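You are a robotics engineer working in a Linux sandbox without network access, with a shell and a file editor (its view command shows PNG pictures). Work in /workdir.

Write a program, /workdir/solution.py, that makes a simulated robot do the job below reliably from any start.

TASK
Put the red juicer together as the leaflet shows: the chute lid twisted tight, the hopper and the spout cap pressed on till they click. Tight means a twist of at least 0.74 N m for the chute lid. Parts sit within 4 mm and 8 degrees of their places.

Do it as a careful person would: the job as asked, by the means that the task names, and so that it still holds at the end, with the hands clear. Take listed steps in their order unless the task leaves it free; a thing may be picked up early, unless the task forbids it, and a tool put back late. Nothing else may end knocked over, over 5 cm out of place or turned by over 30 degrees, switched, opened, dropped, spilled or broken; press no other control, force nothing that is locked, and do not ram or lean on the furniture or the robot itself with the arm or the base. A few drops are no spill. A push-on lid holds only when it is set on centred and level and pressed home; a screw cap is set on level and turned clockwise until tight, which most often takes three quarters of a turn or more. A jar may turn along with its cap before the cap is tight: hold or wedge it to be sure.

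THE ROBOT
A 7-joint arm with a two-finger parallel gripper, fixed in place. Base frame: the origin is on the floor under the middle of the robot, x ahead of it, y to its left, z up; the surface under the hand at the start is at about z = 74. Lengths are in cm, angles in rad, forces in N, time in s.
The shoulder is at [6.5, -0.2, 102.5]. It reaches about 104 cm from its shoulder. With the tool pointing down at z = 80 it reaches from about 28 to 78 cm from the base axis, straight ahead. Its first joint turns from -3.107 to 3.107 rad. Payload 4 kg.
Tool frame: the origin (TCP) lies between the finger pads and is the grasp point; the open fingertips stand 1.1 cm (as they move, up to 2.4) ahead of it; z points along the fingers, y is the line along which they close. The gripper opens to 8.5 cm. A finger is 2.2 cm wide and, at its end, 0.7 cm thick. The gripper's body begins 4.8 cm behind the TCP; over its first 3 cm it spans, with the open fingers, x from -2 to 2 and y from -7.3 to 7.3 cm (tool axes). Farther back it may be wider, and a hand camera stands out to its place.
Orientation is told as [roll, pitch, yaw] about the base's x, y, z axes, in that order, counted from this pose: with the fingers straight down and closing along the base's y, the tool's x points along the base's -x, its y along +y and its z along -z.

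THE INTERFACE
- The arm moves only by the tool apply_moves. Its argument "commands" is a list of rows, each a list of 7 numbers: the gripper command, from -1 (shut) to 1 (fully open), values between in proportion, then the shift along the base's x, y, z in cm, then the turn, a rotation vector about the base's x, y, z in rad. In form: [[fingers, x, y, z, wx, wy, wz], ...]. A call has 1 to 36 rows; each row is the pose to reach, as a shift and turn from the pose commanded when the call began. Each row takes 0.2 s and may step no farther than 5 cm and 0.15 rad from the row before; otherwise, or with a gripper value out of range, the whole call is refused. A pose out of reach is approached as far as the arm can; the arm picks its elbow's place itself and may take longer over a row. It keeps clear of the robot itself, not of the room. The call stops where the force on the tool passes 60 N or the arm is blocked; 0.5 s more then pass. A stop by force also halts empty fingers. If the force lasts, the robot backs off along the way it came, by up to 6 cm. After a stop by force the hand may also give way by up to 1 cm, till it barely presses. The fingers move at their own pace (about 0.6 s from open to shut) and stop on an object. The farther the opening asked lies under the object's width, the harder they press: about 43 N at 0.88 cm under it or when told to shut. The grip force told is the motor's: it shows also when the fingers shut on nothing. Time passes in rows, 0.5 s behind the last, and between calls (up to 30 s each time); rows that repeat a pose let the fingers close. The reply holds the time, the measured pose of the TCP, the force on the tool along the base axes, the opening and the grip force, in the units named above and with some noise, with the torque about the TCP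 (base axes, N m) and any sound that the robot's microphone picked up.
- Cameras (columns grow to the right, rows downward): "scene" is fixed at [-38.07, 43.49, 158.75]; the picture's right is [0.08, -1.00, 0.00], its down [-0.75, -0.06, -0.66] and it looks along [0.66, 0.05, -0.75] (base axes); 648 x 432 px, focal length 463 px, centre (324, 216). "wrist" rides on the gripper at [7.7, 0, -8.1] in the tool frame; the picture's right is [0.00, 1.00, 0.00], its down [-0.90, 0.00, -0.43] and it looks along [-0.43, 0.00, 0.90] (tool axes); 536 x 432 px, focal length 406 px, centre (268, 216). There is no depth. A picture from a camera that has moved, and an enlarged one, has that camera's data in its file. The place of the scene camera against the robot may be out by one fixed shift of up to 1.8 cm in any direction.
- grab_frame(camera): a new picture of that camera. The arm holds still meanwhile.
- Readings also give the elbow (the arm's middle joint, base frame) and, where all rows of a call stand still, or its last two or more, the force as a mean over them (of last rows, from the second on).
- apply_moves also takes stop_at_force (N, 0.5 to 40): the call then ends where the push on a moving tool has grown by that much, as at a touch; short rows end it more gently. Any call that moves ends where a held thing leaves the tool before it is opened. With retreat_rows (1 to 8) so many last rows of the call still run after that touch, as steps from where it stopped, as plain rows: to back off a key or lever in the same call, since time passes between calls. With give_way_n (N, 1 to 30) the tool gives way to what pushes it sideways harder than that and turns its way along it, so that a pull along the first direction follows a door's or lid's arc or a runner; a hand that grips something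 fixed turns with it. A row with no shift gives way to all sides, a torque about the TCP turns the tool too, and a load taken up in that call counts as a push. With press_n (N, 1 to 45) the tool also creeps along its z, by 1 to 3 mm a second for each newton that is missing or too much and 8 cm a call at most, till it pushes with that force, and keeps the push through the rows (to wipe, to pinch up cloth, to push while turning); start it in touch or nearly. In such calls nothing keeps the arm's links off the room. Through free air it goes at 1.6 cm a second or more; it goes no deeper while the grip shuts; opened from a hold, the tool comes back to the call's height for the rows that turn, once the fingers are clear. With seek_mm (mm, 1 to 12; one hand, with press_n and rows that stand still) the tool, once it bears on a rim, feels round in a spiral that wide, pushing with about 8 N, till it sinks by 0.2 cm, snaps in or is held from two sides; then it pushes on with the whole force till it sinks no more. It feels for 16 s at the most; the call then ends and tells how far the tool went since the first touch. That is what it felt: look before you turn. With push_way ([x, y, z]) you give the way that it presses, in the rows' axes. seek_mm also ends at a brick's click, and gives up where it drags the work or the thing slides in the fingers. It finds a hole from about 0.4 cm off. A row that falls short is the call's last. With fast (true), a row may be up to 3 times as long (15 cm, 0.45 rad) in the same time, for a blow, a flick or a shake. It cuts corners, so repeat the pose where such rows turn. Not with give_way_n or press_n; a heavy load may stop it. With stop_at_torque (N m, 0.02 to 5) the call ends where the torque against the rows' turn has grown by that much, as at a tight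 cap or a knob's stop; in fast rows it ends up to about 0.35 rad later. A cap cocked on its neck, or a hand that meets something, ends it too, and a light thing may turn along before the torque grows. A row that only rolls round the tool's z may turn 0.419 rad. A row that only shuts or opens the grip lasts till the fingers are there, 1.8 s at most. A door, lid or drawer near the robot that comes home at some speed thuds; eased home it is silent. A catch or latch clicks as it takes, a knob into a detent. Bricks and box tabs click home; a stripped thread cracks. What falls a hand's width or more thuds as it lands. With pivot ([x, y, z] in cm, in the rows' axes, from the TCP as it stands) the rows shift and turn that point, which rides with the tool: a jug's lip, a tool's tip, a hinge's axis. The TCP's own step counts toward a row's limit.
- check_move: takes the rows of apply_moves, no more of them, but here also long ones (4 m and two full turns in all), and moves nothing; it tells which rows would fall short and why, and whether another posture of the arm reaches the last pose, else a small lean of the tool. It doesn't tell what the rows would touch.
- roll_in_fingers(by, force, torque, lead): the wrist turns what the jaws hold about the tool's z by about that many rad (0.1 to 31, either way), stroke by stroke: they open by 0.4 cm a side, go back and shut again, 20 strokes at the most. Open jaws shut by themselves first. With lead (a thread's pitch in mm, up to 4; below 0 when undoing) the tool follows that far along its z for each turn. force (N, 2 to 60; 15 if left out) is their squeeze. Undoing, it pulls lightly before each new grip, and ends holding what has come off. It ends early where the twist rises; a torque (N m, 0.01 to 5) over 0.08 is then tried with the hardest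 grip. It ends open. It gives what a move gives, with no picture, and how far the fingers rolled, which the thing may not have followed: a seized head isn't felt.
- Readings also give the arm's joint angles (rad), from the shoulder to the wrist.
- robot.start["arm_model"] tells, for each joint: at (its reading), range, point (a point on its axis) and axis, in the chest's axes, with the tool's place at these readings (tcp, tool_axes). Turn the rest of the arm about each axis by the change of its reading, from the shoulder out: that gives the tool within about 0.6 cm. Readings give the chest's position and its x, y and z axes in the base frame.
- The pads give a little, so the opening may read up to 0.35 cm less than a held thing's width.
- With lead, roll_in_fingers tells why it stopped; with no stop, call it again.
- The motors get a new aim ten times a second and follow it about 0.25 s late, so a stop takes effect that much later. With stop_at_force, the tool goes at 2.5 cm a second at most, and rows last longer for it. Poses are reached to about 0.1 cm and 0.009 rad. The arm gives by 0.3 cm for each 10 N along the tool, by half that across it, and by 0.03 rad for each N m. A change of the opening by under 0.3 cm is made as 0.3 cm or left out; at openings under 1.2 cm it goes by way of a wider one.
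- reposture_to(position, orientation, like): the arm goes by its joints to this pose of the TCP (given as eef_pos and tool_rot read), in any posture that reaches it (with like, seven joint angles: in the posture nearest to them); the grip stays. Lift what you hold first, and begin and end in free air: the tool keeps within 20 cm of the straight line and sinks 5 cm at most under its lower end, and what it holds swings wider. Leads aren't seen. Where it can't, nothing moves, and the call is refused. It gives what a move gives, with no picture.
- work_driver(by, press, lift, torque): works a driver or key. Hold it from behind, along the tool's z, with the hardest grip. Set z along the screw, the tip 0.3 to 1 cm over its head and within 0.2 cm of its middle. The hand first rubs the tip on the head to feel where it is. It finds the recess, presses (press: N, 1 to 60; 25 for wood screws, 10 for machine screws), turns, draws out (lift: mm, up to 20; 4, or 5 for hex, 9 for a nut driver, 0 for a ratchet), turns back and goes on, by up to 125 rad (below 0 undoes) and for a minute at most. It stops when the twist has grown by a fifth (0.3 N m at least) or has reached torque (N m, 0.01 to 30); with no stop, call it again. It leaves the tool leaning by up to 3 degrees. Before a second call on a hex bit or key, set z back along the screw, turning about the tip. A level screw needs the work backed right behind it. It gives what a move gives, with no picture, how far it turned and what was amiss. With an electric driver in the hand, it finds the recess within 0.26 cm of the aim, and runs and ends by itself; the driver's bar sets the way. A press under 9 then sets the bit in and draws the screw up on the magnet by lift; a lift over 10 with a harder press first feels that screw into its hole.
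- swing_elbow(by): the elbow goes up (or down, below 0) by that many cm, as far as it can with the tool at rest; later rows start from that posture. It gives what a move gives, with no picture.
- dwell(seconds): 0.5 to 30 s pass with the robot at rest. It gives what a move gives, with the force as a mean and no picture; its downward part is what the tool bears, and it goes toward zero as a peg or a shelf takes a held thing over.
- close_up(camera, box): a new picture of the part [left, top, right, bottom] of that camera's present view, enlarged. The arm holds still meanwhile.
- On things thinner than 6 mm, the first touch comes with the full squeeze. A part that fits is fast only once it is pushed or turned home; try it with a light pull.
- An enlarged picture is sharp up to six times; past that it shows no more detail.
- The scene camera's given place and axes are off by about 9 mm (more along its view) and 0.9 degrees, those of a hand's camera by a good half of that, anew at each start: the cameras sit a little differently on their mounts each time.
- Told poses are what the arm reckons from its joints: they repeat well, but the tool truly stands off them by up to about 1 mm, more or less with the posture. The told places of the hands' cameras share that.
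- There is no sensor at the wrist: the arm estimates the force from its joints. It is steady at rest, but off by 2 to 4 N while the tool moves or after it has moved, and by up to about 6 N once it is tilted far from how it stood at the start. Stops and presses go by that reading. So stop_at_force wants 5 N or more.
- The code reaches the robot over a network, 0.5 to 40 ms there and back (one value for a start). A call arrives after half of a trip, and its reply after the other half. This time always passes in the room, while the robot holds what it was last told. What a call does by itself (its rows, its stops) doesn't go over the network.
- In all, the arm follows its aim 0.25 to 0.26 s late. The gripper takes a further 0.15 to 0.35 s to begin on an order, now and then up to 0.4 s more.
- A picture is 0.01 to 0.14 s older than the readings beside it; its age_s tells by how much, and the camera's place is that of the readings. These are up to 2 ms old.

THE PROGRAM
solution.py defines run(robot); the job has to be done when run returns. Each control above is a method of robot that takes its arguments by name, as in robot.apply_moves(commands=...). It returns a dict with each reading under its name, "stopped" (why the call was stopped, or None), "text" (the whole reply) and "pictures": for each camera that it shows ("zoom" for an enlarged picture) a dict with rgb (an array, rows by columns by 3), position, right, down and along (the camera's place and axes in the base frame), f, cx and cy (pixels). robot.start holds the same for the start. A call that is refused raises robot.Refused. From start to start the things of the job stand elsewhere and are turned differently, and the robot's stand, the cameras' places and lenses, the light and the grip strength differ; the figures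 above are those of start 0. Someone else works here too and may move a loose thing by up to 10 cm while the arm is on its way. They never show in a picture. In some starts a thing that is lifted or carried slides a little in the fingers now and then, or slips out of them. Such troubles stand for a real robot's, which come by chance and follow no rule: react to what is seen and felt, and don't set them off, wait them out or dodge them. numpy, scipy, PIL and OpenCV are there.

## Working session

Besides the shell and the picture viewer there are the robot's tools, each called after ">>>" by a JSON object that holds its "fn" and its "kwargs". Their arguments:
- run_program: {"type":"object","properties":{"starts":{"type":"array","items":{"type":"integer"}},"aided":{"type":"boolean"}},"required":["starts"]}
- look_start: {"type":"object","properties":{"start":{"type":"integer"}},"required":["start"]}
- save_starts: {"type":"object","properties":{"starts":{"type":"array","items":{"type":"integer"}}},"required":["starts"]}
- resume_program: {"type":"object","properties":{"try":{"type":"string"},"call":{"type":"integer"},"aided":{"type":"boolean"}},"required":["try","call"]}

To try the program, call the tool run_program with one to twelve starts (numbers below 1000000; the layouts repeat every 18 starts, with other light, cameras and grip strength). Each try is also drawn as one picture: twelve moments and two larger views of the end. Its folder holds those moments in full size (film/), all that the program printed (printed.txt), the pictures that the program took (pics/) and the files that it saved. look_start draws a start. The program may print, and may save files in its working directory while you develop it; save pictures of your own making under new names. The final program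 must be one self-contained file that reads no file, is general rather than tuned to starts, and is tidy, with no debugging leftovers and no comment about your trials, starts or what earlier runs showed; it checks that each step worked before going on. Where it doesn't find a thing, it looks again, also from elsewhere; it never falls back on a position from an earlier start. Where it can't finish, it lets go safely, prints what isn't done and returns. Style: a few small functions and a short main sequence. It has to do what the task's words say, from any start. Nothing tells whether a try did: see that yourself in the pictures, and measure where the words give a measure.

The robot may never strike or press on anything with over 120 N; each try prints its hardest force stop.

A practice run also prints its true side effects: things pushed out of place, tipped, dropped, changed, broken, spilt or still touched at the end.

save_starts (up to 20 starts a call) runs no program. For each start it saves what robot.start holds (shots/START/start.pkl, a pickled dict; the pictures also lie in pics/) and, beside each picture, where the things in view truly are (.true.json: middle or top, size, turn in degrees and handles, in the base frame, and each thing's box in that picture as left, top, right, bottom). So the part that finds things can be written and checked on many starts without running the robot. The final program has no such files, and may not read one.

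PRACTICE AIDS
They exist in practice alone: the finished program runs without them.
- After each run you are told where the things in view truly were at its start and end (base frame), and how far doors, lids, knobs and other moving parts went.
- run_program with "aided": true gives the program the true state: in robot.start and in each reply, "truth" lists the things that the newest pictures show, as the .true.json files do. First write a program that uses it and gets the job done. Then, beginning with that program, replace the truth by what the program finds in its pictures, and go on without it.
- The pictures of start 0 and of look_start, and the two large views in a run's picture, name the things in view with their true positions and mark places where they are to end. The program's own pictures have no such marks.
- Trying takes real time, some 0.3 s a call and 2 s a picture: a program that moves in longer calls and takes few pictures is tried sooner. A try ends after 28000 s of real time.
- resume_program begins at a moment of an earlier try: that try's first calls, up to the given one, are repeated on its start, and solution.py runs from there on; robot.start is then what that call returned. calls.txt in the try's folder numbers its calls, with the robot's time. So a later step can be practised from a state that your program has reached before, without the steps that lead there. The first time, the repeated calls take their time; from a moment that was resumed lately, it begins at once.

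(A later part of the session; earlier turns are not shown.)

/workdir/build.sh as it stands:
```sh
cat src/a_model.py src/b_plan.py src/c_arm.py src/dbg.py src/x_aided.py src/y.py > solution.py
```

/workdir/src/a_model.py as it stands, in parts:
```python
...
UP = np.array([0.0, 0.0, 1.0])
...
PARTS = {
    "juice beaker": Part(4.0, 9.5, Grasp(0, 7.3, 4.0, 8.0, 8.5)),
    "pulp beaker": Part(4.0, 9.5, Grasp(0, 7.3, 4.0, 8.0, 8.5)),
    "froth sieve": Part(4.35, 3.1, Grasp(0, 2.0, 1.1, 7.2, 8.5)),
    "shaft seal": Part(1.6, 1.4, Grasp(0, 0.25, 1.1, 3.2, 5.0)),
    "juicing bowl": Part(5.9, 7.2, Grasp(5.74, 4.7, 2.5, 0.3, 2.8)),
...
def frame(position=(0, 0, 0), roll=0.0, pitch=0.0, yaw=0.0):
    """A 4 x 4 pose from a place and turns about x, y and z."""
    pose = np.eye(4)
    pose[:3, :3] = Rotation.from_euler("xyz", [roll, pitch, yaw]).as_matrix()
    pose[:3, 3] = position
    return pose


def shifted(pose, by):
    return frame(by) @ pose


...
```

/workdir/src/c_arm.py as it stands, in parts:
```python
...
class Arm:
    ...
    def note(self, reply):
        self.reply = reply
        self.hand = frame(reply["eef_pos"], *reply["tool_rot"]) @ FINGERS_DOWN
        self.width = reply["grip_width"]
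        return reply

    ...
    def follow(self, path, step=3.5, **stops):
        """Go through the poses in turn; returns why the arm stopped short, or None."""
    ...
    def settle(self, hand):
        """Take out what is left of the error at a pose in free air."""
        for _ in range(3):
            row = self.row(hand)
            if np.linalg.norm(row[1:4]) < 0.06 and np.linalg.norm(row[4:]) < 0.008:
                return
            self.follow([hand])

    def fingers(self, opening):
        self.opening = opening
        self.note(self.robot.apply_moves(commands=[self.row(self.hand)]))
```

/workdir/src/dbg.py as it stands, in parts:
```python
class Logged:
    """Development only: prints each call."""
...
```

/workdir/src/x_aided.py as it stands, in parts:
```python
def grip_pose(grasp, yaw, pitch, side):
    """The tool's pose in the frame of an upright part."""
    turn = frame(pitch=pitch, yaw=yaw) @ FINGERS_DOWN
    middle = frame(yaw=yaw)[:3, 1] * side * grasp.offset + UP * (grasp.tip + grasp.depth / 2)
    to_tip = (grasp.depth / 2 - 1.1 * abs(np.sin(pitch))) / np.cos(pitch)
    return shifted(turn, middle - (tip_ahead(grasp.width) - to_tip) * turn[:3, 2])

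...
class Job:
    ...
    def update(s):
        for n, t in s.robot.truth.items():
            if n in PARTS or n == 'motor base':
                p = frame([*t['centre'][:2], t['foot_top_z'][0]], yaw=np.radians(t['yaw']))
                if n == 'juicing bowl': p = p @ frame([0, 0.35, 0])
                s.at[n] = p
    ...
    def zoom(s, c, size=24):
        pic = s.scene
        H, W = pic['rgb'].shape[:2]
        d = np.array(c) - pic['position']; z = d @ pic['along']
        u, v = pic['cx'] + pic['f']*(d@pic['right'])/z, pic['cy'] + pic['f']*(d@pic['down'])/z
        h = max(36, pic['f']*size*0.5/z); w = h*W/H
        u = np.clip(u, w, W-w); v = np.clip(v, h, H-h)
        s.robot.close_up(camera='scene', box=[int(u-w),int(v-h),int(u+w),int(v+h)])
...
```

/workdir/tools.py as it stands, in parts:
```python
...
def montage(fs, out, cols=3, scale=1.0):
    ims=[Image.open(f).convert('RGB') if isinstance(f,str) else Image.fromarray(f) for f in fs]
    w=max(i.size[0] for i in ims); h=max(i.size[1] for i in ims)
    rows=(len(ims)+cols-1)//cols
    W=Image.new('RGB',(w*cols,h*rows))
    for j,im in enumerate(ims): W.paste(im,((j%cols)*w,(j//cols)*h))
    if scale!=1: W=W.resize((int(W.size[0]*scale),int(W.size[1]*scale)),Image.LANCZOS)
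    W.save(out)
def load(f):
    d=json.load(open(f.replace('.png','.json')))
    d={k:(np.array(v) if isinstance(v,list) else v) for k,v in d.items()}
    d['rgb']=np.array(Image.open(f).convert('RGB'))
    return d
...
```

>>> {"fn": "resume_program", "kwargs": {"try": "013_start0", "call": 159, "aided": true}}

```text
start 0: the program ran to its end; ended at 260 s after 90 calls; force stops 0; side effects: none; picture: runs/014_start0/film.png
truly, at the start (base frame, cm): motor base middle [26.0, 39.8, 82.2], turned -45.0 degrees; juice beaker middle [33.7, 56.2, 78.8], turned 15.0 degrees; pulp beaker middle [41.1, 43.9, 78.8], turned 143.0 degrees; froth sieve middle [66.6, 34.0, 75.5], turned 1.0 degrees; shaft seal middle [51.3, 39.3, 74.7], turned 144.0 degrees; juicing bowl middle [-1.1, 67.0, 77.6], turned 46.0 degrees; wiper cage middle [6.6, 54.3, 76.5], turned -40.0 degrees; cone strainer middle [19.6, 67.2, 76.8], turned -54.0 degrees; screw auger middle [52.7, 50.5, 78.4], turned 134.0 degrees; food pusher middle [45.8, 10.6, 79.6], turned -17.0 degrees; spout cap middle [12.7, 38.8, 75.0], turned -153.0 degrees; chute lid middle [59.2, 20.0, 79.6], turned -125.0 degrees; feed hopper middle [39.1, 19.0, 76.2], turned 48.0 degrees
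truly, at the end (base frame, cm): motor base middle [26.0, 39.8, 82.2], turned -45.0 degrees; juice beaker middle [17.7, 48.2, 79.4], turned 14.0 degrees; pulp beaker middle [34.3, 31.5, 79.4], turned 145.0 degrees; froth sieve middle [17.7, 48.3, 84.1], turned 3.0 degrees; juicing bowl middle [25.9, 39.6, 90.1], turned -44.0 degrees; cone strainer middle [26.1, 39.8, 90.4], turned -56.0 degrees; screw auger middle [25.9, 39.8, 92.4], turned 136.0 degrees; food pusher middle [45.8, 10.6, 79.6], turned -17.0 degrees; spout cap middle [18.5, 47.0, 90.6], turned -124.0 degrees; chute lid middle [26.0, 39.8, 98.4], turned -123.0 degrees; feed hopper middle [39.1, 19.0, 76.2], turned 48.0 degrees
truly, parts that move: green tray right inner wall turns from 90 (shut) to 0 (open) degrees: -0 at the start, -0 to -0 on the way, -0 at the end; green tray right wall top turns from 90 (shut) to 0 (open) degrees: -0 at the start, -0 to -0 on the way, -0 at the end; green tray right outer wall turns from 90 (shut) to 0 (open) degrees: 0 at the start, 0 to 0 on the way, 0 at the end; green tray right front ear turns from 90 (shut) to 0 (open) degrees: -0 at the start, -0 to -0 on the way, -0 at the end
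[-0.005, 0.005, -2.183] F [0.7, 0.1, -0.2] T [-0.15, 0.04, 0.06] w 7.47 0.1 q 0.6 0.8 0.4 1.3 -0.3 1.0 0.8 
 #75 apply 1 [59.22, 19.99, 84.34] [-0.002, 0.009, -2.18] F [0.9, -0.4, -0.5] T [-0.01, 0.01, -0.09] w 5.49 42.5 q 0.6 0.8 0.4 1.3 -0.3 1.0 0.8 ['mean force: [0.68, -0.14, -0.28]']
 #76 apply 2 [59.18, 20.02, 87.33] [0.0, -0.002, -2.18] F [0.8, 0.0, -1.0] T [-0.04, -0.07, -0.16] w 5.49 42.6 q 0.6 0.8 0.4 1.3 -0.3 1.1 0.8 
 #77 grab_frame wrist
   TRUE {'name': 'chute lid', 'centre': [59.1, 20.0, 82.6], 'size': [12.5, 12.5, 11.2], 'yaw': -125.0, 'tilt': 1, 'foot_top_z': [76.9, 88.3]}
 #78 apply 16 [26.01, 39.81, 108.47] [-0.002, -0.002, -2.164] F [-0.2, -0.2, -0.3] T [-0.04, -0.27, 0.06] w 5.49 41.8 q 1.3 0.3 0.3 1.4 -0.1 1.5 -0.0 
 #79 apply 1 [26.03, 39.9, 108.56] [-0.002, -0.002, -2.166] F [-0.6, -0.4, -0.2] T [0.0, -0.31, 0.0] w 5.49 42.1 q 1.3 0.3 0.3 1.3 -0.1 1.5 -0.0 
 #80 apply 1 [26.08, 39.85, 108.43] [0.005, 0.005, -2.166] F [-0.1, -0.2, 0.3] T [0.02, -0.13, 0.08] w 5.49 42.8 q 1.3 0.3 0.3 1.4 -0.1 1.5 -0.0 
 #81 apply 1 [26.07, 39.84, 108.52] [-0.002, -0.002, -2.166] F [0.4, -0.2, 0.1] T [0.04, -0.04, 0.05] w 5.49 42.1 q 1.3 0.3 0.4 1.4 -0.1 1.5 -0.0 
 #82 grab_frame wrist
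   TRUE {'name': 'chute lid', 'centre': [26.0, 39.8, 103.8], 'size': [12.5, 12.5, 11.2], 'yaw': -124.0, 'tilt': 1, 'foot_top_z': [98.1, 109.5]}
 #83 close_up scene [275, 111, 465, 238]
 #84 apply 11 6 [26.05, 39.86, 103.54] [-0.002, -0.002, -2.166] F [-0.2, 1.5, -1.0] T [-0.34, -0.14, 0.05] w 5.49 42.0 q 1.3 0.3 0.3 1.5 -0.1 1.3 -0.0 
 #85 apply 13 6 [26.02, 39.81, 103.11] [-0.002, 0.009, -2.157] F [-0.3, 0.5, -0.2] T [-0.29, -0.11, -0.03] w 5.49 42.3 q 1.3 0.3 0.3 1.5 -0.1 1.3 -0.0 ["stopped in row 8: the force on the tool changed by as much as was asked; the commanded pose now lies on the row's line, as far along as the tool got"]
   seat error [-0.02 -0.04  0.1 ]
 #86 close_up scene [307, 133, 433, 217]
 #87 apply 1 [26.0, 39.93, 103.14] [0.004, 0.001, -2.157] F [0.0, 0.8, 0.2] T [-0.23, -0.16, -0.12] w 6.45 0.2 q 1.3 0.3 0.3 1.5 -0.1 1.3 -0.0 ['mean force: [-0.1, 0.57, 0.16]']
 #88 apply 6 [26.0, 39.85, 111.16] [0.004, 0.003, -2.157] F [1.1, 1.2, 0.8] T [-0.09, 0.03, -0.29] w 6.45 0.0 q 1.3 0.3 0.3 1.3 -0.1 1.6 -0.0 
 #89 grab_frame wrist
   TRUE {'name': 'chute lid', 'centre': [26.0, 39.8, 98.4], 'size': [12.5, 12.5, 11.2], 'yaw': -123.0, 'tilt': 0, 'foot_top_z': [92.8, 104.0]}
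   SEAT [26.04 39.85 92.7 ] got [26.  39.8 92.8]
 #90 close_up scene [293, 151, 442, 250]
```

```bash
cd /workdir; cat runs/014_start0/printed.txt | sed -e "s/'size': [^]]*], //g" | grep -E "TRUE|SEAT|seat|plan|====|stopped|heard|apply 1 .* 4[0-9]\.[0-9] q.*mean" | cut -c1-220 ; python -c "
from tools import *
montage(sorted(glob.glob('runs/014_start0/pics/*zoom.png'))[:12],'pics/m.png',3,0.8)
montage(sorted(glob.glob('runs/014_start0/pics/*wrist.png'))[1:17],'pics/m2.png',4,0.75)
"; tail -3 runs/014_start0/calls.txt
```

```text
===== wiper cage
plan wiper cage -4.97 pitch 0.0 clear 2.5 2.5
   TRUE {'name': 'wiper cage', 'centre': [6.6, 54.3, 76.5], 'yaw': -40.0, 'tilt': 0, 'foot_top_z': [74.0, 79.0]}
 #12 apply 1 [2.14, 56.84, 80.74] [0.004, 0.002, -2.094] F [-0.6, 0.0, 2.5] T [0.0, -0.2, 0.21] w 0.51 40.8 q 1.8 0.9 0.3 1.4 -0.3 1.0 -0.4 ['mean force: [-0.51, -0.02, 2.47]']
   TRUE {'name': 'wiper cage', 'centre': [6.6, 54.4, 79.4], 'yaw': -40.0, 'tilt': 0, 'foot_top_z': [76.9, 82.0]}
   TRUE {'name': 'wiper cage', 'centre': [26.1, 40.0, 97.6], 'yaw': -44.0, 'tilt': 0, 'foot_top_z': [95.0, 100.1]}
   seat error [-0.    0.05  1.95]
   TRUE {'name': 'wiper cage', 'centre': [26.1, 39.8, 90.1], 'yaw': -46.0, 'tilt': 0, 'foot_top_z': [87.6, 92.6]}
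   SEAT [26.14 39.85 87.6 ] got [26.1 39.8 87.6]
===== cone strainer
plan cone strainer -4.99 pitch 0.0 clear 2.5 2.5
   TRUE {'name': 'cone strainer', 'centre': [19.6, 67.2, 76.8], 'yaw': -54.0, 'tilt': 0, 'foot_top_z': [74.0, 79.6]}
 #36 apply 1 [23.12, 64.89, 81.43] [-0.01, 0.0, -2.168] F [0.2, 0.1, 4.0] T [0.0, 0.23, -0.1] w 0.51 40.7 q 1.4 1.1 0.3 0.8 -0.3 1.3 -0.2 ['mean force: [0.76, 0.04, 2.99]']
   TRUE {'name': 'cone strainer', 'centre': [20.3, 66.6, 78.6], 'yaw': -56.0, 'tilt': 15, 'foot_top_z': [74.4, 82.8]}
   TRUE {'name': 'cone strainer', 'centre': [26.9, 39.4, 96.8], 'yaw': -56.0, 'tilt': 15, 'foot_top_z': [92.7, 101.0]}
 #43 apply 14 6 [29.72, 37.46, 96.3] [-0.012, 0.0, -2.164] F [0.0, 0.1, 2.0] T [-0.16, -0.02, 0.01] w 0.45 39.5 q 1.2 0.4 0.3 1.6 -0.2 1.1 0.1 ["stopped in row 14: the force on the tool changed by as much as was asked; t
   seat error [ 0.05 -0.01  1.4 ]
   TRUE {'name': 'cone strainer', 'centre': [26.7, 39.5, 90.6], 'yaw': -54.0, 'tilt': 3, 'foot_top_z': [87.6, 93.7]}
   SEAT [26.14 39.85 87.6 ] got [26.7 39.5 87.6]
===== screw auger
plan screw auger -4.15 pitch 0.1 clear 2.5 2.5
   TRUE {'name': 'screw auger', 'centre': [52.7, 50.5, 78.4], 'yaw': 134.0, 'tilt': 0, 'foot_top_z': [74.0, 82.8]}
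 #53 apply 1 [52.61, 50.4, 83.01] [0.0, 0.113, -2.199] F [0.6, 0.6, 2.1] T [-0.3, 0.02, -0.07] w 1.89 42.6 q 0.9 1.0 0.3 0.9 -0.3 1.1 0.3 ['mean force: [0.87, 0.64, 2.12]']
   TRUE {'name': 'screw auger', 'centre': [52.6, 50.4, 81.3], 'yaw': 134.0, 'tilt': 1, 'foot_top_z': [76.8, 85.7]}
   TRUE {'name': 'screw auger', 'centre': [26.0, 39.8, 99.4], 'yaw': 136.0, 'tilt': 0, 'foot_top_z': [95.0, 103.9]}
 #61 apply 15 6 [25.99, 39.8, 97.28] [-0.003, 0.103, -2.166] F [0.0, 0.3, 3.0] T [-0.2, -0.11, 0.08] w 1.89 42.7 q 1.4 0.3 0.3 1.7 -0.1 1.0 -0.0 ["stopped in row 5: the force on the tool changed by as much as was asked; 
   seat error [0.03 0.07 0.74]
   TRUE {'name': 'screw auger', 'centre': [26.1, 39.7, 92.6], 'yaw': 135.0, 'tilt': 3, 'foot_top_z': [88.0, 97.2]}
   SEAT [26.04 39.85 87.6 ] got [26.1 39.7 88. ]
===== chute lid
plan chute lid -4.99 pitch 0.0 clear 2.5 2.5
   TRUE {'name': 'chute lid', 'centre': [59.2, 20.0, 79.6], 'yaw': -125.0, 'tilt': 0, 'foot_top_z': [74.0, 85.2]}
 #75 apply 1 [59.22, 19.99, 84.34] [-0.002, 0.009, -2.18] F [0.9, -0.4, -0.5] T [-0.01, 0.01, -0.09] w 5.49 42.5 q 0.6 0.8 0.4 1.3 -0.3 1.0 0.8 ['mean force: [0.68, -0.14, -0.28]']
   TRUE {'name': 'chute lid', 'centre': [59.1, 20.0, 82.6], 'yaw': -125.0, 'tilt': 1, 'foot_top_z': [76.9, 88.3]}
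   TRUE {'name': 'chute lid', 'centre': [26.0, 39.8, 103.8], 'yaw': -124.0, 'tilt': 1, 'foot_top_z': [98.1, 109.5]}
 #85 apply 13 6 [26.02, 39.81, 103.11] [-0.002, 0.009, -2.157] F [-0.3, 0.5, -0.2] T [-0.29, -0.11, -0.03] w 5.49 42.3 q 1.3 0.3 0.3 1.5 -0.1 1.3 -0.0 ["stopped in row 8: the force on the tool changed by as much as was a
   seat error [-0.02 -0.04  0.1 ]
   TRUE {'name': 'chute lid', 'centre': [26.0, 39.8, 98.4], 'yaw': -123.0, 'tilt': 0, 'foot_top_z': [92.8, 104.0]}
   SEAT [26.04 39.85 92.7 ] got [26.  39.8 92.8]
247 260.0 s apply_moves
248 260.0 s grab_frame
249 260.0 s close_up
```

View /workdir/pics/m.png

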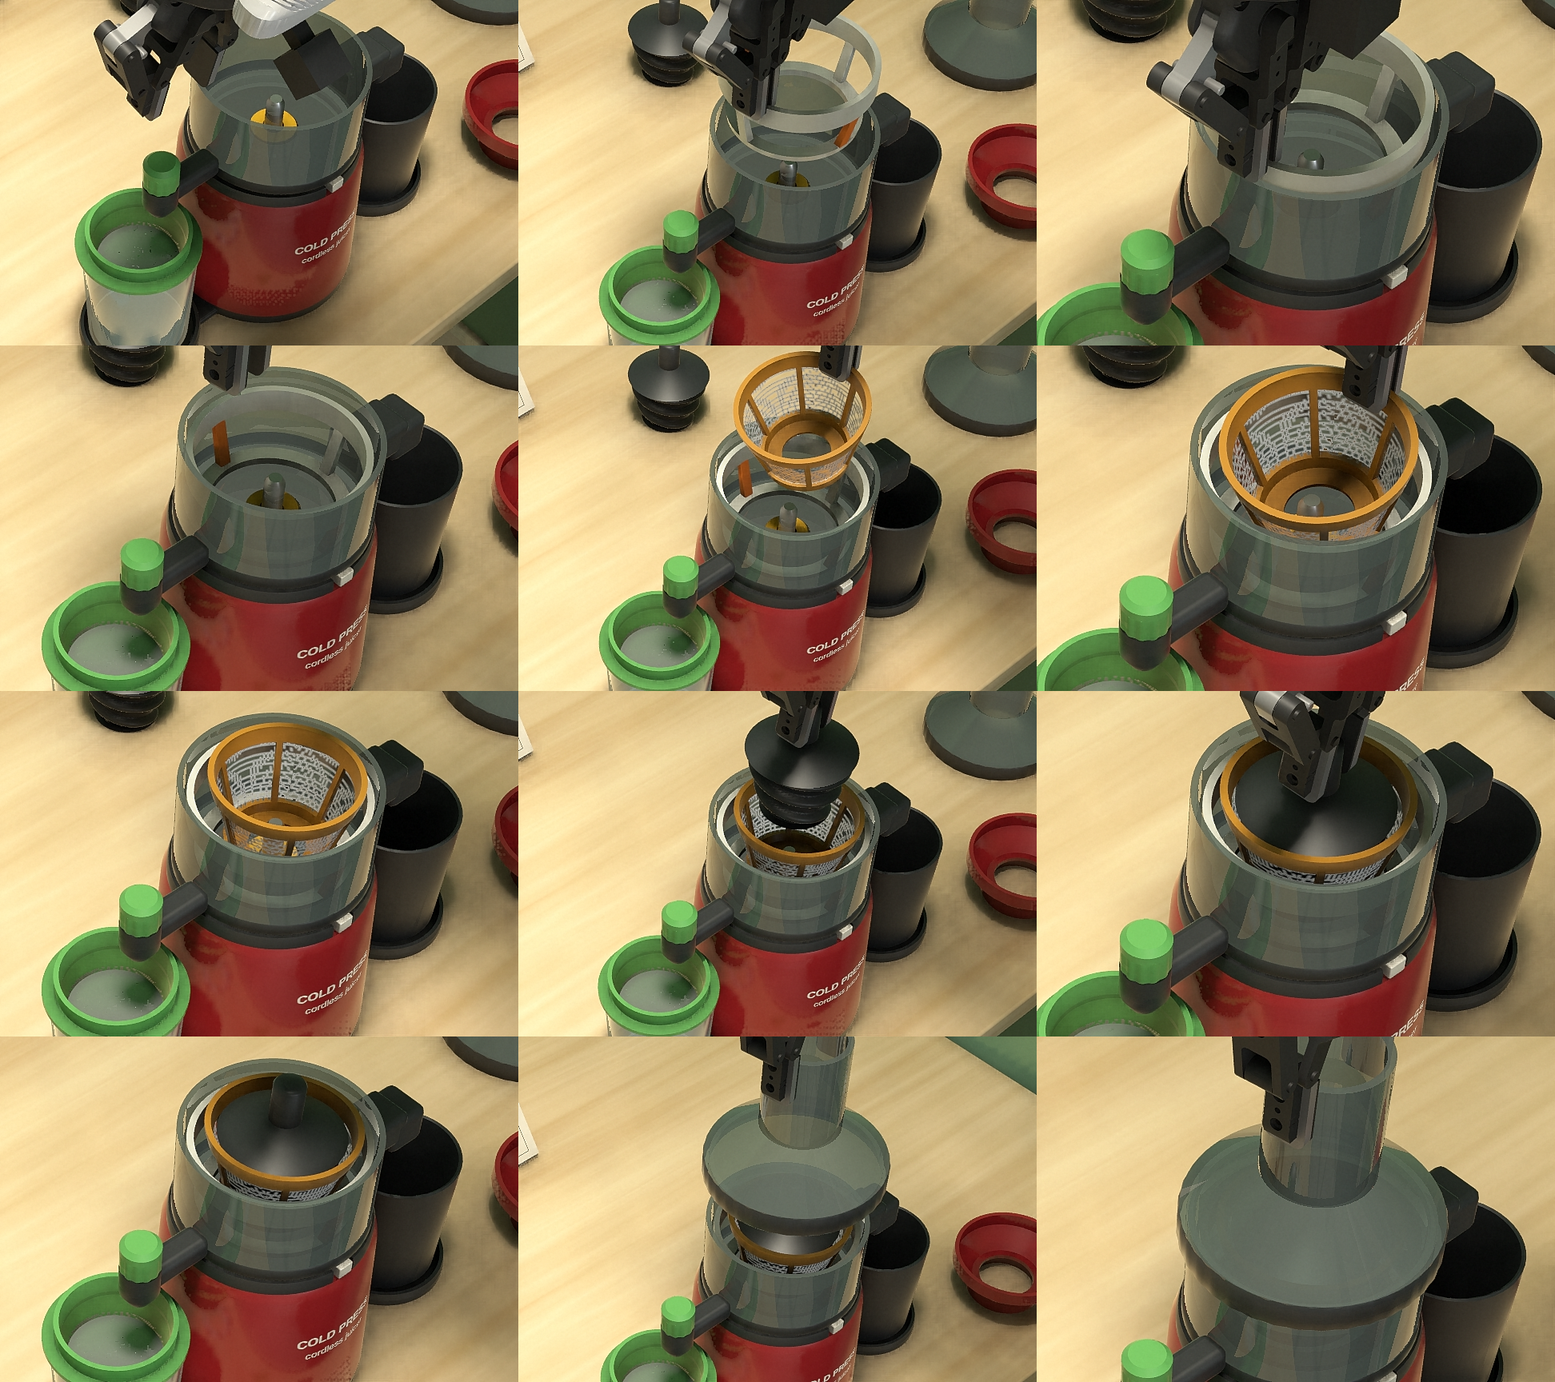

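View /workdir/pics/m2.png

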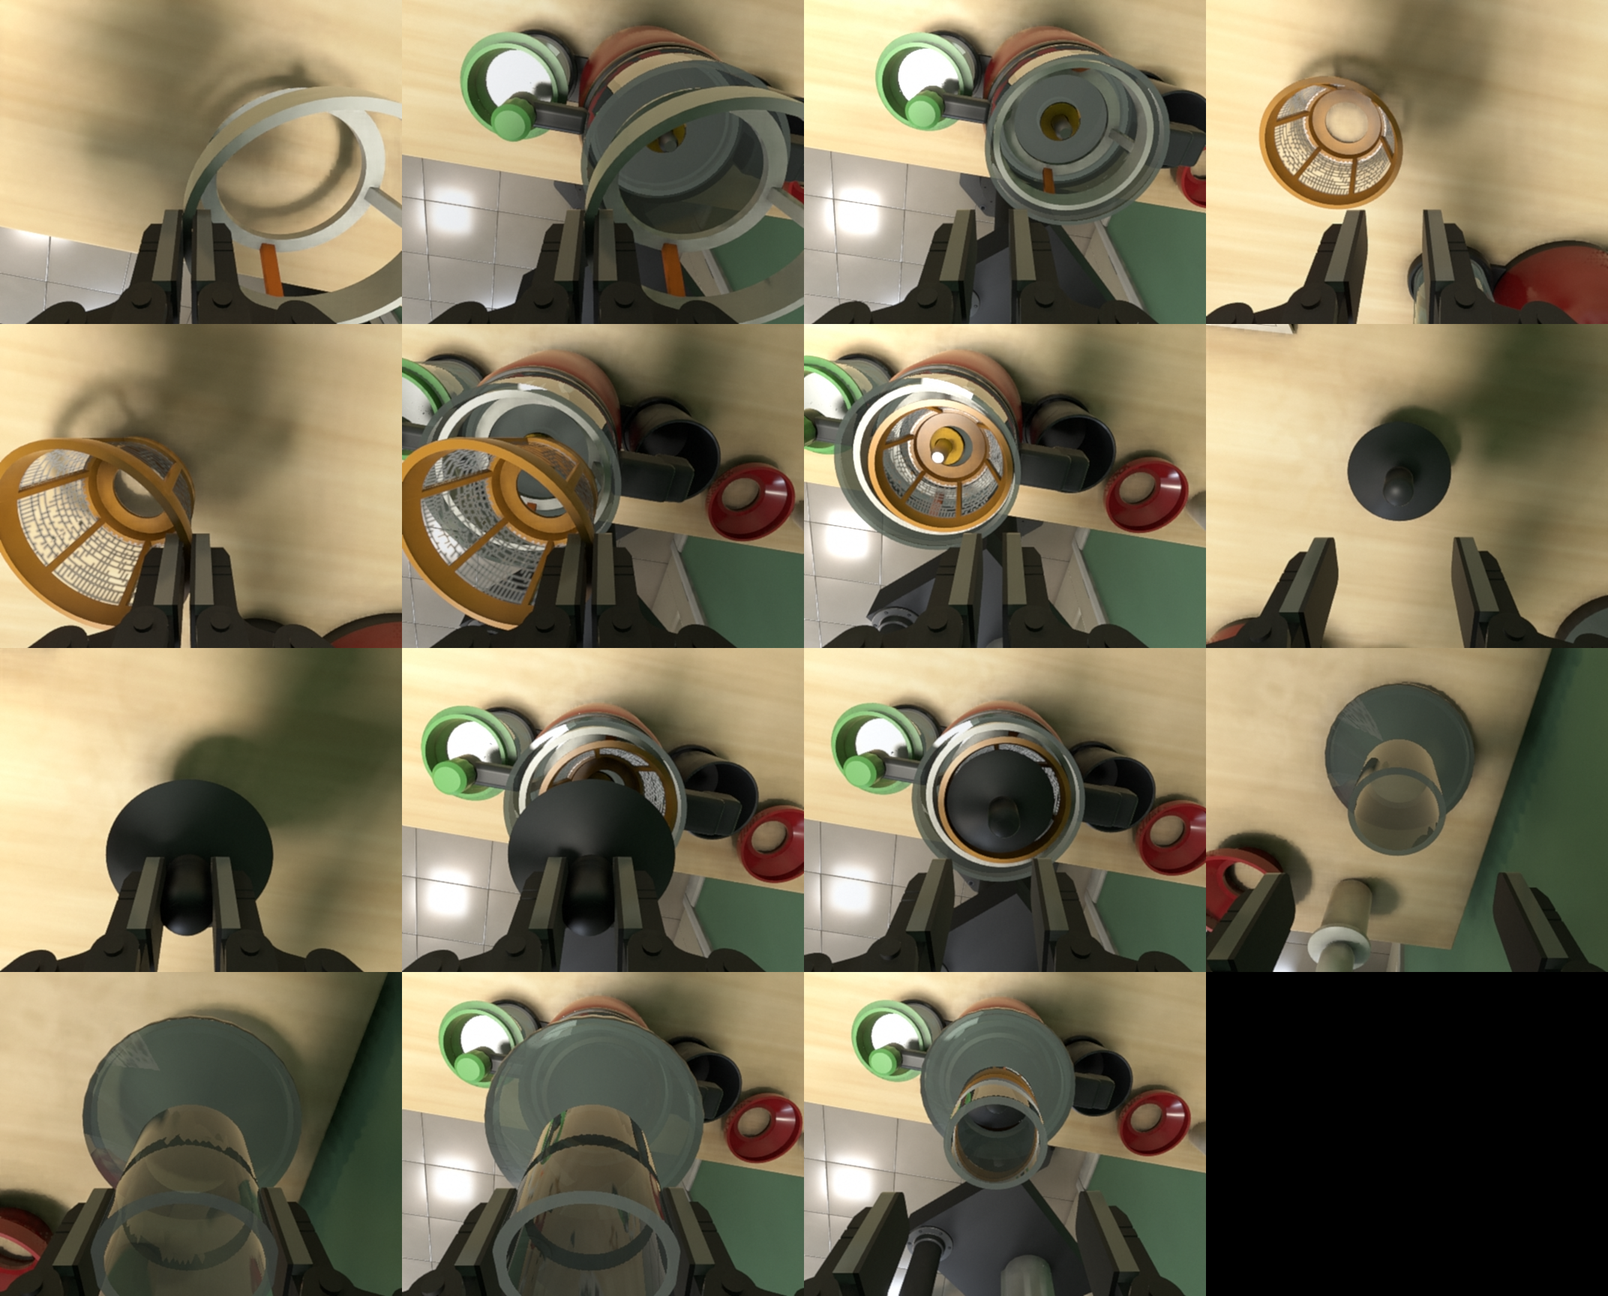

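```bash
cd /workdir; python -c "
import pickle
s=pickle.load(open('shots/0/start.pkl','rb'))
for j in s['arm_model']['joints'] if 'joints' in s['arm_model'] else s['arm_model'].items(): print(j)
print(s.keys())
"; cat > src/y.py <<'E'


def run(robot):
    robot = Logged(robot)
    j = Job(robot); arm = j.arm
    g = PARTS['chute lid'].grasp
    def tell():
        robot.grab_frame(camera='scene'); j.update(); T = robot.truth
        print('   ', [(T[n]['centre'], T[n]['yaw'], T[n]['tilt']) for n in ('chute lid', 'juicing bowl', 'motor base')])
    H = frame(j.at['chute lid'][:3, 3]) @ grip_pose(g, 0.4, 0, 1)
    arm.opening = 7.5
    arm.follow([shifted(H, 6 * UP)]); arm.settle(shifted(H, 6 * UP)); arm.follow([H], step=1); arm.settle(H)
    arm.fingers(0)
    tell()
    for k in range(16):
        r = arm.note(robot.apply_moves(commands=[[-1, 0, 0, 0, 0, 0, -0.1 * (i + 1)] for i in range(3)], press_n=10, stop_at_torque=0.4))
        tell()
        if r['stopped'] or abs(r['torque'][2]) > 0.5: break
    for k in range(14):
        if abs(r['torque'][2]) > 1.0: break
        r = arm.note(robot.apply_moves(commands=[[-1, 0, 0, 0, 0, 0, -0.02]] * 3, press_n=15))
        tell()
    j.zoom(j.at['juicing bowl'][:3,3]+4*UP, 24)
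    arm.fingers(6.5)
    arm.follow([shifted(arm.hand, 8 * UP)], step=1.5)
    tell()
E
sh build.sh
```

```text
('at', [1.1678, 0.08482, 0.00035, 1.57952, 0.0, 1.4769, 1.97397])
('range', [[-3.05433, 3.05433], [-2.19911, 2.19911], [-3.05433, 3.05433], [0.03491, 2.53073], [-3.05433, 3.05433], [-2.04204, 2.04204], [-3.05433, 3.05433]])
('point', [[6.0, 0.0, -12.84], [6.49, -0.21, 0.0], [7.78, 1.18, 20.96], [7.89, 3.07, 41.92], [15.45, 22.4, 39.98], [19.58, 32.11, 38.99], [19.56, 32.12, 22.24]])
('axis', [[0.0, 0.0, 1.0], [-0.9199, 0.3923, 0.0], [-0.0332, -0.0779, -0.9964], [-0.9197, 0.3925, 0.0], [-0.3908, -0.9157, 0.0935], [-0.9197, 0.3925, 0.0], [-0.0001, -0.0003, 1.0]])
('slides', [False, False, False, False, False, False, False])
('tcp', [19.56, 32.13, 8.04])
('tool_axes', [[-1.0, 0.0002, -0.0001], [0.0002, 1.0, 0.0003], [0.0001, 0.0003, -1.0]])
dict_keys(['stopped', 'text', 't', 'eef_pos', 'tool_rot', 'ft_force', 'torque', 'grip_width', 'grasp_force', 'joint angles', 'elbow', 'chest position', 'chest axes', 'pictures', 'arm_model'])
```

>>> {"fn": "resume_program", "kwargs": {"try": "014_start0", "call": 249, "aided": true}}

```text
start 0: the program ran to its end; ended at 296 s after 50 calls; force stops 0; side effects: none; picture: runs/015_start0/film.png
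truly, at the start (base frame, cm): motor base middle [26.0, 39.8, 82.2], turned -45.0 degrees; juice beaker middle [33.7, 56.2, 78.8], turned 15.0 degrees; pulp beaker middle [41.1, 43.9, 78.8], turned 143.0 degrees; froth sieve middle [66.6, 34.0, 75.5], turned 1.0 degrees; shaft seal middle [51.3, 39.3, 74.7], turned 144.0 degrees; juicing bowl middle [-1.1, 67.0, 77.6], turned 46.0 degrees; wiper cage middle [6.6, 54.3, 76.5], turned -40.0 degrees; cone strainer middle [19.6, 67.2, 76.8], turned -54.0 degrees; screw auger middle [52.7, 50.5, 78.4], turned 134.0 degrees; food pusher middle [45.8, 10.6, 79.6], turned -17.0 degrees; spout cap middle [12.7, 38.8, 75.0], turned -153.0 degrees; chute lid middle [59.2, 20.0, 79.6], turned -125.0 degrees; feed hopper middle [39.1, 19.0, 76.2], turned 48.0 degrees
truly, at the end (base frame, cm): motor base middle [26.0, 39.8, 82.2], turned -45.0 degrees; juice beaker middle [17.7, 48.2, 79.4], turned 14.0 degrees; pulp beaker middle [34.3, 31.5, 79.4], turned 145.0 degrees; froth sieve middle [17.7, 48.3, 84.1], turned 3.0 degrees; juicing bowl middle [25.9, 39.6, 90.1], turned -48.0 degrees; cone strainer middle [26.2, 39.7, 90.4], turned -60.0 degrees; screw auger middle [26.0, 39.8, 92.4], turned 132.0 degrees; food pusher middle [45.8, 10.6, 79.6], turned -17.0 degrees; spout cap middle [19.1, 47.5, 90.6], turned -129.0 degrees; chute lid middle [26.1, 39.7, 98.1], turned 149.0 degrees; feed hopper middle [39.1, 19.0, 76.2], turned 48.0 degrees
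truly, parts that move: green tray right inner wall turns from 90 (shut) to 0 (open) degrees: -0 at the start, -0 to -0 on the way, -0 at the end; green tray right wall top turns from 90 (shut) to 0 (open) degrees: -0 at the start, -0 to -0 on the way, -0 at the end; green tray right outer wall turns from 90 (shut) to 0 (open) degrees: 0 at the start, 0 to 0 on the way, 0 at the end; green tray right front ear turns from 90 (shut) to 0 (open) degrees: -0 at the start, -0 to -0 on the way, -0 at the end
0.9 ['mean force: [-0.43, -2.65, 13.88]']
 #34 grab_frame scene
    [([26.1, 39.7, 98.1], 149.0, 0), ([25.9, 39.6, 90.1], -48.0, 0), ([26.0, 39.8, 82.2], -45.0, 0)]
 #35 apply 3 15 [26.02, 39.81, 102.79] [0.004, 0.002, -1.22] F [-0.7, -2.0, 15.8] T [-0.23, 0.06, 0.44] w 5.55 41.8 q 1.2 0.3 0.1 1.5 -0.0 1.3 0.9 ['mean force: [-0.56, -2.19, 14.89]']
 #36 grab_frame scene
    [([26.1, 39.7, 98.1], 149.0, 0), ([25.9, 39.6, 90.1], -48.0, 0), ([26.0, 39.8, 82.2], -45.0, 0)]
 #37 apply 3 15 [26.01, 39.82, 102.75] [0.007, 0.005, -1.236] F [-0.7, -0.3, 13.7] T [-0.12, -0.04, 0.57] w 5.55 41.3 q 1.2 0.3 0.1 1.5 -0.0 1.3 0.8 ['mean force: [-0.86, -0.83, 14.59]']
 #38 grab_frame scene
    [([26.1, 39.7, 98.1], 149.0, 0), ([25.9, 39.6, 90.1], -48.0, 0), ([26.0, 39.8, 82.2], -45.0, 0)]
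 #39 apply 3 15 [26.01, 39.82, 102.72] [0.004, 0.003, -1.255] F [-1.0, -0.4, 15.4] T [-0.12, -0.13, 0.42] w 5.55 41.8 q 1.2 0.3 0.1 1.5 -0.0 1.3 0.8 ['mean force: [-1.04, -0.37, 15.37]']
 #40 grab_frame scene
    [([26.1, 39.7, 98.1], 149.0, 0), ([25.9, 39.6, 90.1], -48.0, 0), ([26.0, 39.8, 82.2], -45.0, 0)]
 #41 apply 3 15 [26.0, 39.84, 102.7] [0.007, 0.0, -1.276] F [-0.6, 0.1, 15.8] T [-0.24, -0.06, 0.38] w 5.52 40.5 q 1.2 0.3 0.1 1.5 -0.0 1.3 0.8 ['mean force: [-0.57, 0.22, 15.52]']
 #42 grab_frame scene
    [([26.1, 39.7, 98.1], 149.0, 0), ([25.9, 39.6, 90.1], -48.0, 0), ([26.0, 39.8, 82.2], -45.0, 0)]
 #43 apply 3 15 [26.0, 39.88, 102.71] [0.007, 0.005, -1.299] F [-0.9, 0.3, 14.0] T [-0.22, -0.03, 0.3] w 5.52 39.8 q 1.2 0.3 0.1 1.5 -0.0 1.3 0.8 ['mean force: [-0.97, 0.11, 14.35]']
 #44 grab_frame scene
    [([26.1, 39.7, 98.1], 149.0, 0), ([25.9, 39.6, 90.1], -48.0, 0), ([26.0, 39.8, 82.2], -45.0, 0)]
 #45 apply 3 15 [25.99, 39.92, 102.71] [0.009, 0.005, -1.313] F [-1.0, 0.9, 15.6] T [-0.07, -0.22, 0.62] w 5.52 39.7 q 1.2 0.3 0.1 1.5 -0.0 1.3 0.8 ['mean force: [-1.07, 0.13, 14.95]']
 #46 grab_frame scene
    [([26.1, 39.7, 98.1], 149.0, 0), ([25.9, 39.6, 90.1], -48.0, 0), ([26.0, 39.8, 82.2], -45.0, 0)]
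 #47 close_up scene [278, 141, 457, 260]
 #48 apply 1 [25.99, 39.92, 102.71] [0.009, 0.005, -1.313] F [-0.1, 0.1, 2.2] T [-0.12, -0.16, 0.01] w 6.51 0.0 q 1.2 0.3 0.1 1.5 -0.0 1.3 0.8 ['mean force: [-0.18, 0.14, 2.32]']
 #49 apply 6 [26.06, 39.76, 109.96] [-0.001, -0.002, -1.33] F [-0.2, -0.3, 0.6] T [-0.15, 0.04, -0.32] w 6.51 0.0 q 1.2 0.3 0.1 1.3 -0.0 1.5 0.7 
 #50 grab_frame scene
    [([26.1, 39.7, 98.1], 149.0, 0), ([25.9, 39.6, 90.1], -48.0, 0), ([26.0, 39.8, 82.2], -45.0, 0)]
```

```bash
cd /workdir; cat runs/015_start0/printed.txt | grep -v grab_frame | cut -c1-200; tail -3 runs/015_start0/calls.txt
```

```text
 #2 apply 24 [25.99, 39.82, 109.04] [0.002, -0.002, 0.398] F [0.3, 0.0, 2.0] T [-0.14, -0.07, 0.06] w 7.53 0.1 q 1.0 0.3 -0.1 1.3 0.0 1.5 2.4 
 #3 apply 1 [26.02, 39.84, 109.19] [-0.007, -0.002, 0.398] F [-0.2, 0.0, 2.6] T [-0.17, 0.0, -0.1] w 7.53 0.0 q 1.0 0.3 -0.1 1.3 0.0 1.5 2.4 
 #4 apply 1 [26.04, 39.8, 109.03] [0.001, -0.003, 0.396] F [0.0, 0.0, 2.3] T [-0.13, 0.01, -0.08] w 7.53 0.1 q 1.0 0.3 -0.1 1.3 0.0 1.5 2.4 
 #5 apply 1 [26.0, 39.72, 109.13] [0.005, 0.006, 0.407] F [-0.2, 0.8, 1.8] T [-0.16, -0.03, -0.11] w 7.53 0.1 q 1.0 0.3 -0.1 1.3 0.0 1.5 2.4 
 #6 apply 7 [25.99, 39.84, 103.14] [0.0, -0.002, 0.396] F [0.7, 1.8, 0.7] T [-0.44, 0.0, -0.05] w 7.53 0.0 q 1.0 0.3 -0.1 1.5 0.0 1.3 2.4 
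 #7 apply 1 [26.0, 39.82, 103.16] [0.0, -0.002, 0.396] F [0.5, 1.9, 0.7] T [-0.48, -0.04, -0.06] w 5.61 42.3 q 1.0 0.3 -0.1 1.5 0.0 1.3 2.4 ['mean force: [0.61, 1.84, 0.77]']
    [([26.0, 39.8, 98.4], -123.0, 0), ([25.8, 39.7, 90.1], -44.0, 0), ([26.0, 39.8, 82.2], -45.0, 0)]
 #9 apply 3 10 0.4 [26.0, 39.82, 103.1] [0.0, -0.002, 0.1] F [0.7, -0.6, 10.2] T [-0.28, 0.17, 0.09] w 5.61 42.9 q 1.0 0.3 -0.1 1.5 0.0 1.3 2.1 
    [([26.0, 39.8, 98.3], -140.0, 0), ([25.8, 39.7, 90.1], -44.0, 0), ([26.0, 39.8, 82.2], -45.0, 0)]
 #11 apply 3 10 0.4 [25.99, 39.84, 103.06] [0.0, -0.002, -0.196] F [0.6, -1.2, 9.5] T [-0.21, 0.15, 0.16] w 5.61 41.8 q 1.1 0.3 -0.0 1.5 0.0 1.3 1.8 
    [([26.0, 39.8, 98.3], -157.0, 0), ([25.8, 39.7, 90.1], -44.0, 0), ([26.0, 39.8, 82.2], -45.0, 0)]
 #13 apply 3 10 0.4 [25.99, 39.84, 103.01] [0.0, -0.001, -0.495] F [0.5, -1.2, 9.8] T [-0.27, 0.06, 0.19] w 5.61 42.9 q 1.1 0.3 0.0 1.5 -0.0 1.3 1.5 
    [([26.0, 39.8, 98.2], -175.0, 0), ([25.8, 39.7, 90.1], -44.0, 0), ([26.0, 39.8, 82.2], -45.0, 0)]
 #15 apply 3 10 0.4 [26.02, 39.82, 102.94] [0.0, -0.001, -0.796] F [0.8, -1.2, 9.1] T [-0.23, -0.03, 0.25] w 5.61 42.8 q 1.1 0.3 0.1 1.5 -0.0 1.3 1.3 
    [([26.0, 39.8, 98.2], 168.0, 0), ([25.9, 39.7, 90.1], -46.0, 0), ([26.0, 39.8, 82.2], -45.0, 0)]
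 #17 apply 3 10 0.4 [26.02, 39.76, 102.89] [0.0, -0.002, -1.054] F [-0.3, 0.1, 2.3] T [-0.03, -0.09, -0.04] w 5.61 42.2 q 1.2 0.3 0.1 1.5 -0.0 1.3 1.0 ['stopped in row 3: the torque grew by the amount
    [([26.0, 39.7, 98.1], 153.0, 0), ([25.9, 39.6, 90.1], -47.0, 0), ([26.0, 39.8, 82.2], -45.0, 0)]
 #19 apply 3 15 [26.03, 39.78, 102.89] [0.0, 0.0, -1.068] F [-0.8, -2.4, 16.6] T [-0.24, 0.01, 0.13] w 5.61 42.6 q 1.2 0.3 0.1 1.5 -0.0 1.3 1.0 ['mean force: [-0.59, -2.03, 14.46]']
    [([26.0, 39.8, 98.1], 153.0, 0), ([25.9, 39.6, 90.1], -47.0, 0), ([26.0, 39.8, 82.2], -45.0, 0)]
 #21 apply 3 15 [26.06, 39.75, 102.89] [0.002, 0.002, -1.08] F [0.3, -2.7, 14.6] T [-0.29, 0.04, 0.5] w 5.61 42.2 q 1.2 0.3 0.1 1.5 -0.0 1.3 1.0 ['mean force: [0.22, -2.76, 14.78]']
    [([26.0, 39.7, 98.1], 152.0, 0), ([25.9, 39.6, 90.1], -48.0, 0), ([26.0, 39.8, 82.2], -45.0, 0)]
 #23 apply 3 15 [26.06, 39.75, 102.88] [0.002, 0.005, -1.091] F [-0.1, -2.3, 14.5] T [-0.24, -0.04, 0.71] w 5.61 42.9 q 1.2 0.3 0.1 1.5 -0.0 1.3 1.0 ['mean force: [-0.06, -2.39, 14.66]']
    [([26.1, 39.7, 98.1], 152.0, 0), ([25.9, 39.6, 90.1], -48.0, 0), ([26.0, 39.8, 82.2], -45.0, 0)]
 #25 apply 3 15 [26.05, 39.76, 102.87] [0.004, 0.005, -1.115] F [-0.4, -2.7, 16.0] T [-0.19, -0.02, 0.56] w 5.61 42.7 q 1.2 0.3 0.1 1.5 -0.0 1.3 1.0 ['mean force: [-0.35, -2.62, 15.4]']
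    [([26.1, 39.7, 98.1], 150.0, 0), ([25.9, 39.6, 90.1], -48.0, 0), ([26.0, 39.8, 82.2], -45.0, 0)]
 #27 apply 3 15 [26.05, 39.76, 102.86] [0.006, 0.0, -1.128] F [-0.3, -2.6, 15.8] T [-0.18, 0.0, 0.61] w 5.61 42.8 q 1.2 0.3 0.1 1.5 -0.0 1.3 0.9 ['mean force: [-0.2, -2.55, 15.28]']
    [([26.1, 39.7, 98.1], 150.0, 0), ([25.9, 39.6, 90.1], -48.0, 0), ([26.0, 39.8, 82.2], -45.0, 0)]
 #29 apply 3 15 [26.04, 39.77, 102.85] [0.007, 0.002, -1.148] F [0.0, -2.3, 15.5] T [-0.22, 0.09, 0.7] w 5.61 42.7 q 1.2 0.3 0.1 1.5 -0.0 1.3 0.9 ['mean force: [0.01, -2.26, 15.16]']
    [([26.1, 39.7, 98.1], 149.0, 0), ([25.9, 39.6, 90.1], -48.0, 0), ([26.0, 39.8, 82.2], -45.0, 0)]
 #31 apply 3 15 [26.03, 39.77, 102.84] [0.003, 0.002, -1.173] F [-0.3, -2.2, 15.8] T [-0.14, 0.12, 0.61] w 5.61 42.6 q 1.2 0.3 0.1 1.5 -0.0 1.3 0.9 ['mean force: [-0.3, -2.37, 15.13]']
    [([26.1, 39.7, 98.1], 149.0, 0), ([25.9, 39.6, 90.1], -48.0, 0), ([26.0, 39.8, 82.2], -45.0, 0)]
 #33 apply 3 15 [26.03, 39.79, 102.82] [0.004, 0.002, -1.19] F [-0.5, -2.9, 13.6] T [0.06, -0.06, 0.62] w 5.61 42.4 q 1.2 0.3 0.1 1.5 -0.0 1.3 0.9 ['mean force: [-0.43, -2.65, 13.88]']
    [([26.1, 39.7, 98.1], 149.0, 0), ([25.9, 39.6, 90.1], -48.0, 0), ([26.0, 39.8, 82.2], -45.0, 0)]
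 #35 apply 3 15 [26.02, 39.81, 102.79] [0.004, 0.002, -1.22] F [-0.7, -2.0, 15.8] T [-0.23, 0.06, 0.44] w 5.55 41.8 q 1.2 0.3 0.1 1.5 -0.0 1.3 0.9 ['mean force: [-0.56, -2.19, 14.89]']
    [([26.1, 39.7, 98.1], 149.0, 0), ([25.9, 39.6, 90.1], -48.0, 0), ([26.0, 39.8, 82.2], -45.0, 0)]
 #37 apply 3 15 [26.01, 39.82, 102.75] [0.007, 0.005, -1.236] F [-0.7, -0.3, 13.7] T [-0.12, -0.04, 0.57] w 5.55 41.3 q 1.2 0.3 0.1 1.5 -0.0 1.3 0.8 ['mean force: [-0.86, -0.83, 14.59]']
    [([26.1, 39.7, 98.1], 149.0, 0), ([25.9, 39.6, 90.1], -48.0, 0), ([26.0, 39.8, 82.2], -45.0, 0)]
 #39 apply 3 15 [26.01, 39.82, 102.72] [0.004, 0.003, -1.255] F [-1.0, -0.4, 15.4] T [-0.12, -0.13, 0.42] w 5.55 41.8 q 1.2 0.3 0.1 1.5 -0.0 1.3 0.8 ['mean force: [-1.04, -0.37, 15.37]']
    [([26.1, 39.7, 98.1], 149.0, 0), ([25.9, 39.6, 90.1], -48.0, 0), ([26.0, 39.8, 82.2], -45.0, 0)]
 #41 apply 3 15 [26.0, 39.84, 102.7] [0.007, 0.0, -1.276] F [-0.6, 0.1, 15.8] T [-0.24, -0.06, 0.38] w 5.52 40.5 q 1.2 0.3 0.1 1.5 -0.0 1.3 0.8 ['mean force: [-0.57, 0.22, 15.52]']
    [([26.1, 39.7, 98.1], 149.0, 0), ([25.9, 39.6, 90.1], -48.0, 0), ([26.0, 39.8, 82.2], -45.0, 0)]
 #43 apply 3 15 [26.0, 39.88, 102.71] [0.007, 0.005, -1.299] F [-0.9, 0.3, 14.0] T [-0.22, -0.03, 0.3] w 5.52 39.8 q 1.2 0.3 0.1 1.5 -0.0 1.3 0.8 ['mean force: [-0.97, 0.11, 14.35]']
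    [([26.1, 39.7, 98.1], 149.0, 0), ([25.9, 39.6, 90.1], -48.0, 0), ([26.0, 39.8, 82.2], -45.0, 0)]
 #45 apply 3 15 [25.99, 39.92, 102.71] [0.009, 0.005, -1.313] F [-1.0, 0.9, 15.6] T [-0.07, -0.22, 0.62] w 5.52 39.7 q 1.2 0.3 0.1 1.5 -0.0 1.3 0.8 ['mean force: [-1.07, 0.13, 14.95]']
    [([26.1, 39.7, 98.1], 149.0, 0), ([25.9, 39.6, 90.1], -48.0, 0), ([26.0, 39.8, 82.2], -45.0, 0)]
 #47 close_up scene [278, 141, 457, 260]
 #48 apply 1 [25.99, 39.92, 102.71] [0.009, 0.005, -1.313] F [-0.1, 0.1, 2.2] T [-0.12, -0.16, 0.01] w 6.51 0.0 q 1.2 0.3 0.1 1.5 -0.0 1.3 0.8 ['mean force: [-0.18, 0.14, 2.32]']
 #49 apply 6 [26.06, 39.76, 109.96] [-0.001, -0.002, -1.33] F [-0.2, -0.3, 0.6] T [-0.15, 0.04, -0.32] w 6.51 0.0 q 1.2 0.3 0.1 1.3 -0.0 1.5 0.7 
    [([26.1, 39.7, 98.1], 149.0, 0), ([25.9, 39.6, 90.1], -48.0, 0), ([26.0, 39.8, 82.2], -45.0, 0)]
297 294.3 s apply_moves
298 296.0 s apply_moves
299 296.0 s grab_frame
```

```bash
cd /workdir; cat > src/y.py <<'E'


def run(robot):
    robot = Logged(robot)
    j = Job(robot); arm = j.arm
    g = PARTS['chute lid'].grasp
    def tell():
        robot.grab_frame(camera='scene'); j.update(); T = robot.truth
        print('   ', [(T[n]['centre'], T[n]['yaw'], T[n]['tilt']) for n in ('chute lid', 'juicing bowl', 'motor base')])
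    def twist(n, step=0.03, **kw):
        for k in range(n):
            r = arm.note(robot.apply_moves(commands=[[arm.opening/4.25-1, 0, 0, 0, 0, 0, -step*min(i+1,2)/2] for i in range(3)], **kw))
            if r['torque'][2] > 1.25: break
        tell()
    H = frame(j.at['chute lid'][:3, 3]) @ grip_pose(g, -0.6, 0, 1)
    arm.opening = 7.5
    arm.follow([shifted(H, 6 * UP)]); arm.settle(shifted(H, 6 * UP)); arm.follow([H], step=1); arm.settle(H)
    print('free'); twist(3)
    arm.fingers(0)
    print('no press'); twist(8)
    arm.fingers(6.3)
    print('roll'); r = arm.note(robot.roll_in_fingers(by=0.5, force=60, torque=1.0)); tell()
    arm.opening = 6.3
    print('deep'); arm.follow([shifted(arm.hand, -5 * UP)], step=0.3, stop_at_force=6)
    j.zoom(j.at['chute lid'][:3,3]+9*UP, 16)
    arm.follow([shifted(arm.hand, 0.6 * UP)])
    arm.fingers(0)
    j.zoom(j.at['chute lid'][:3,3]+9*UP, 16)
    print('deep no press'); twist(6)
    print('deep press'); twist(8, press_n=40)
    j.zoom(j.at['chute lid'][:3,3]+9*UP, 16)
    arm.fingers(6.5)
    arm.follow([shifted(arm.hand, 8 * UP)], step=1.5)
    tell()
E
sh build.sh
```

```text
(no output)
```

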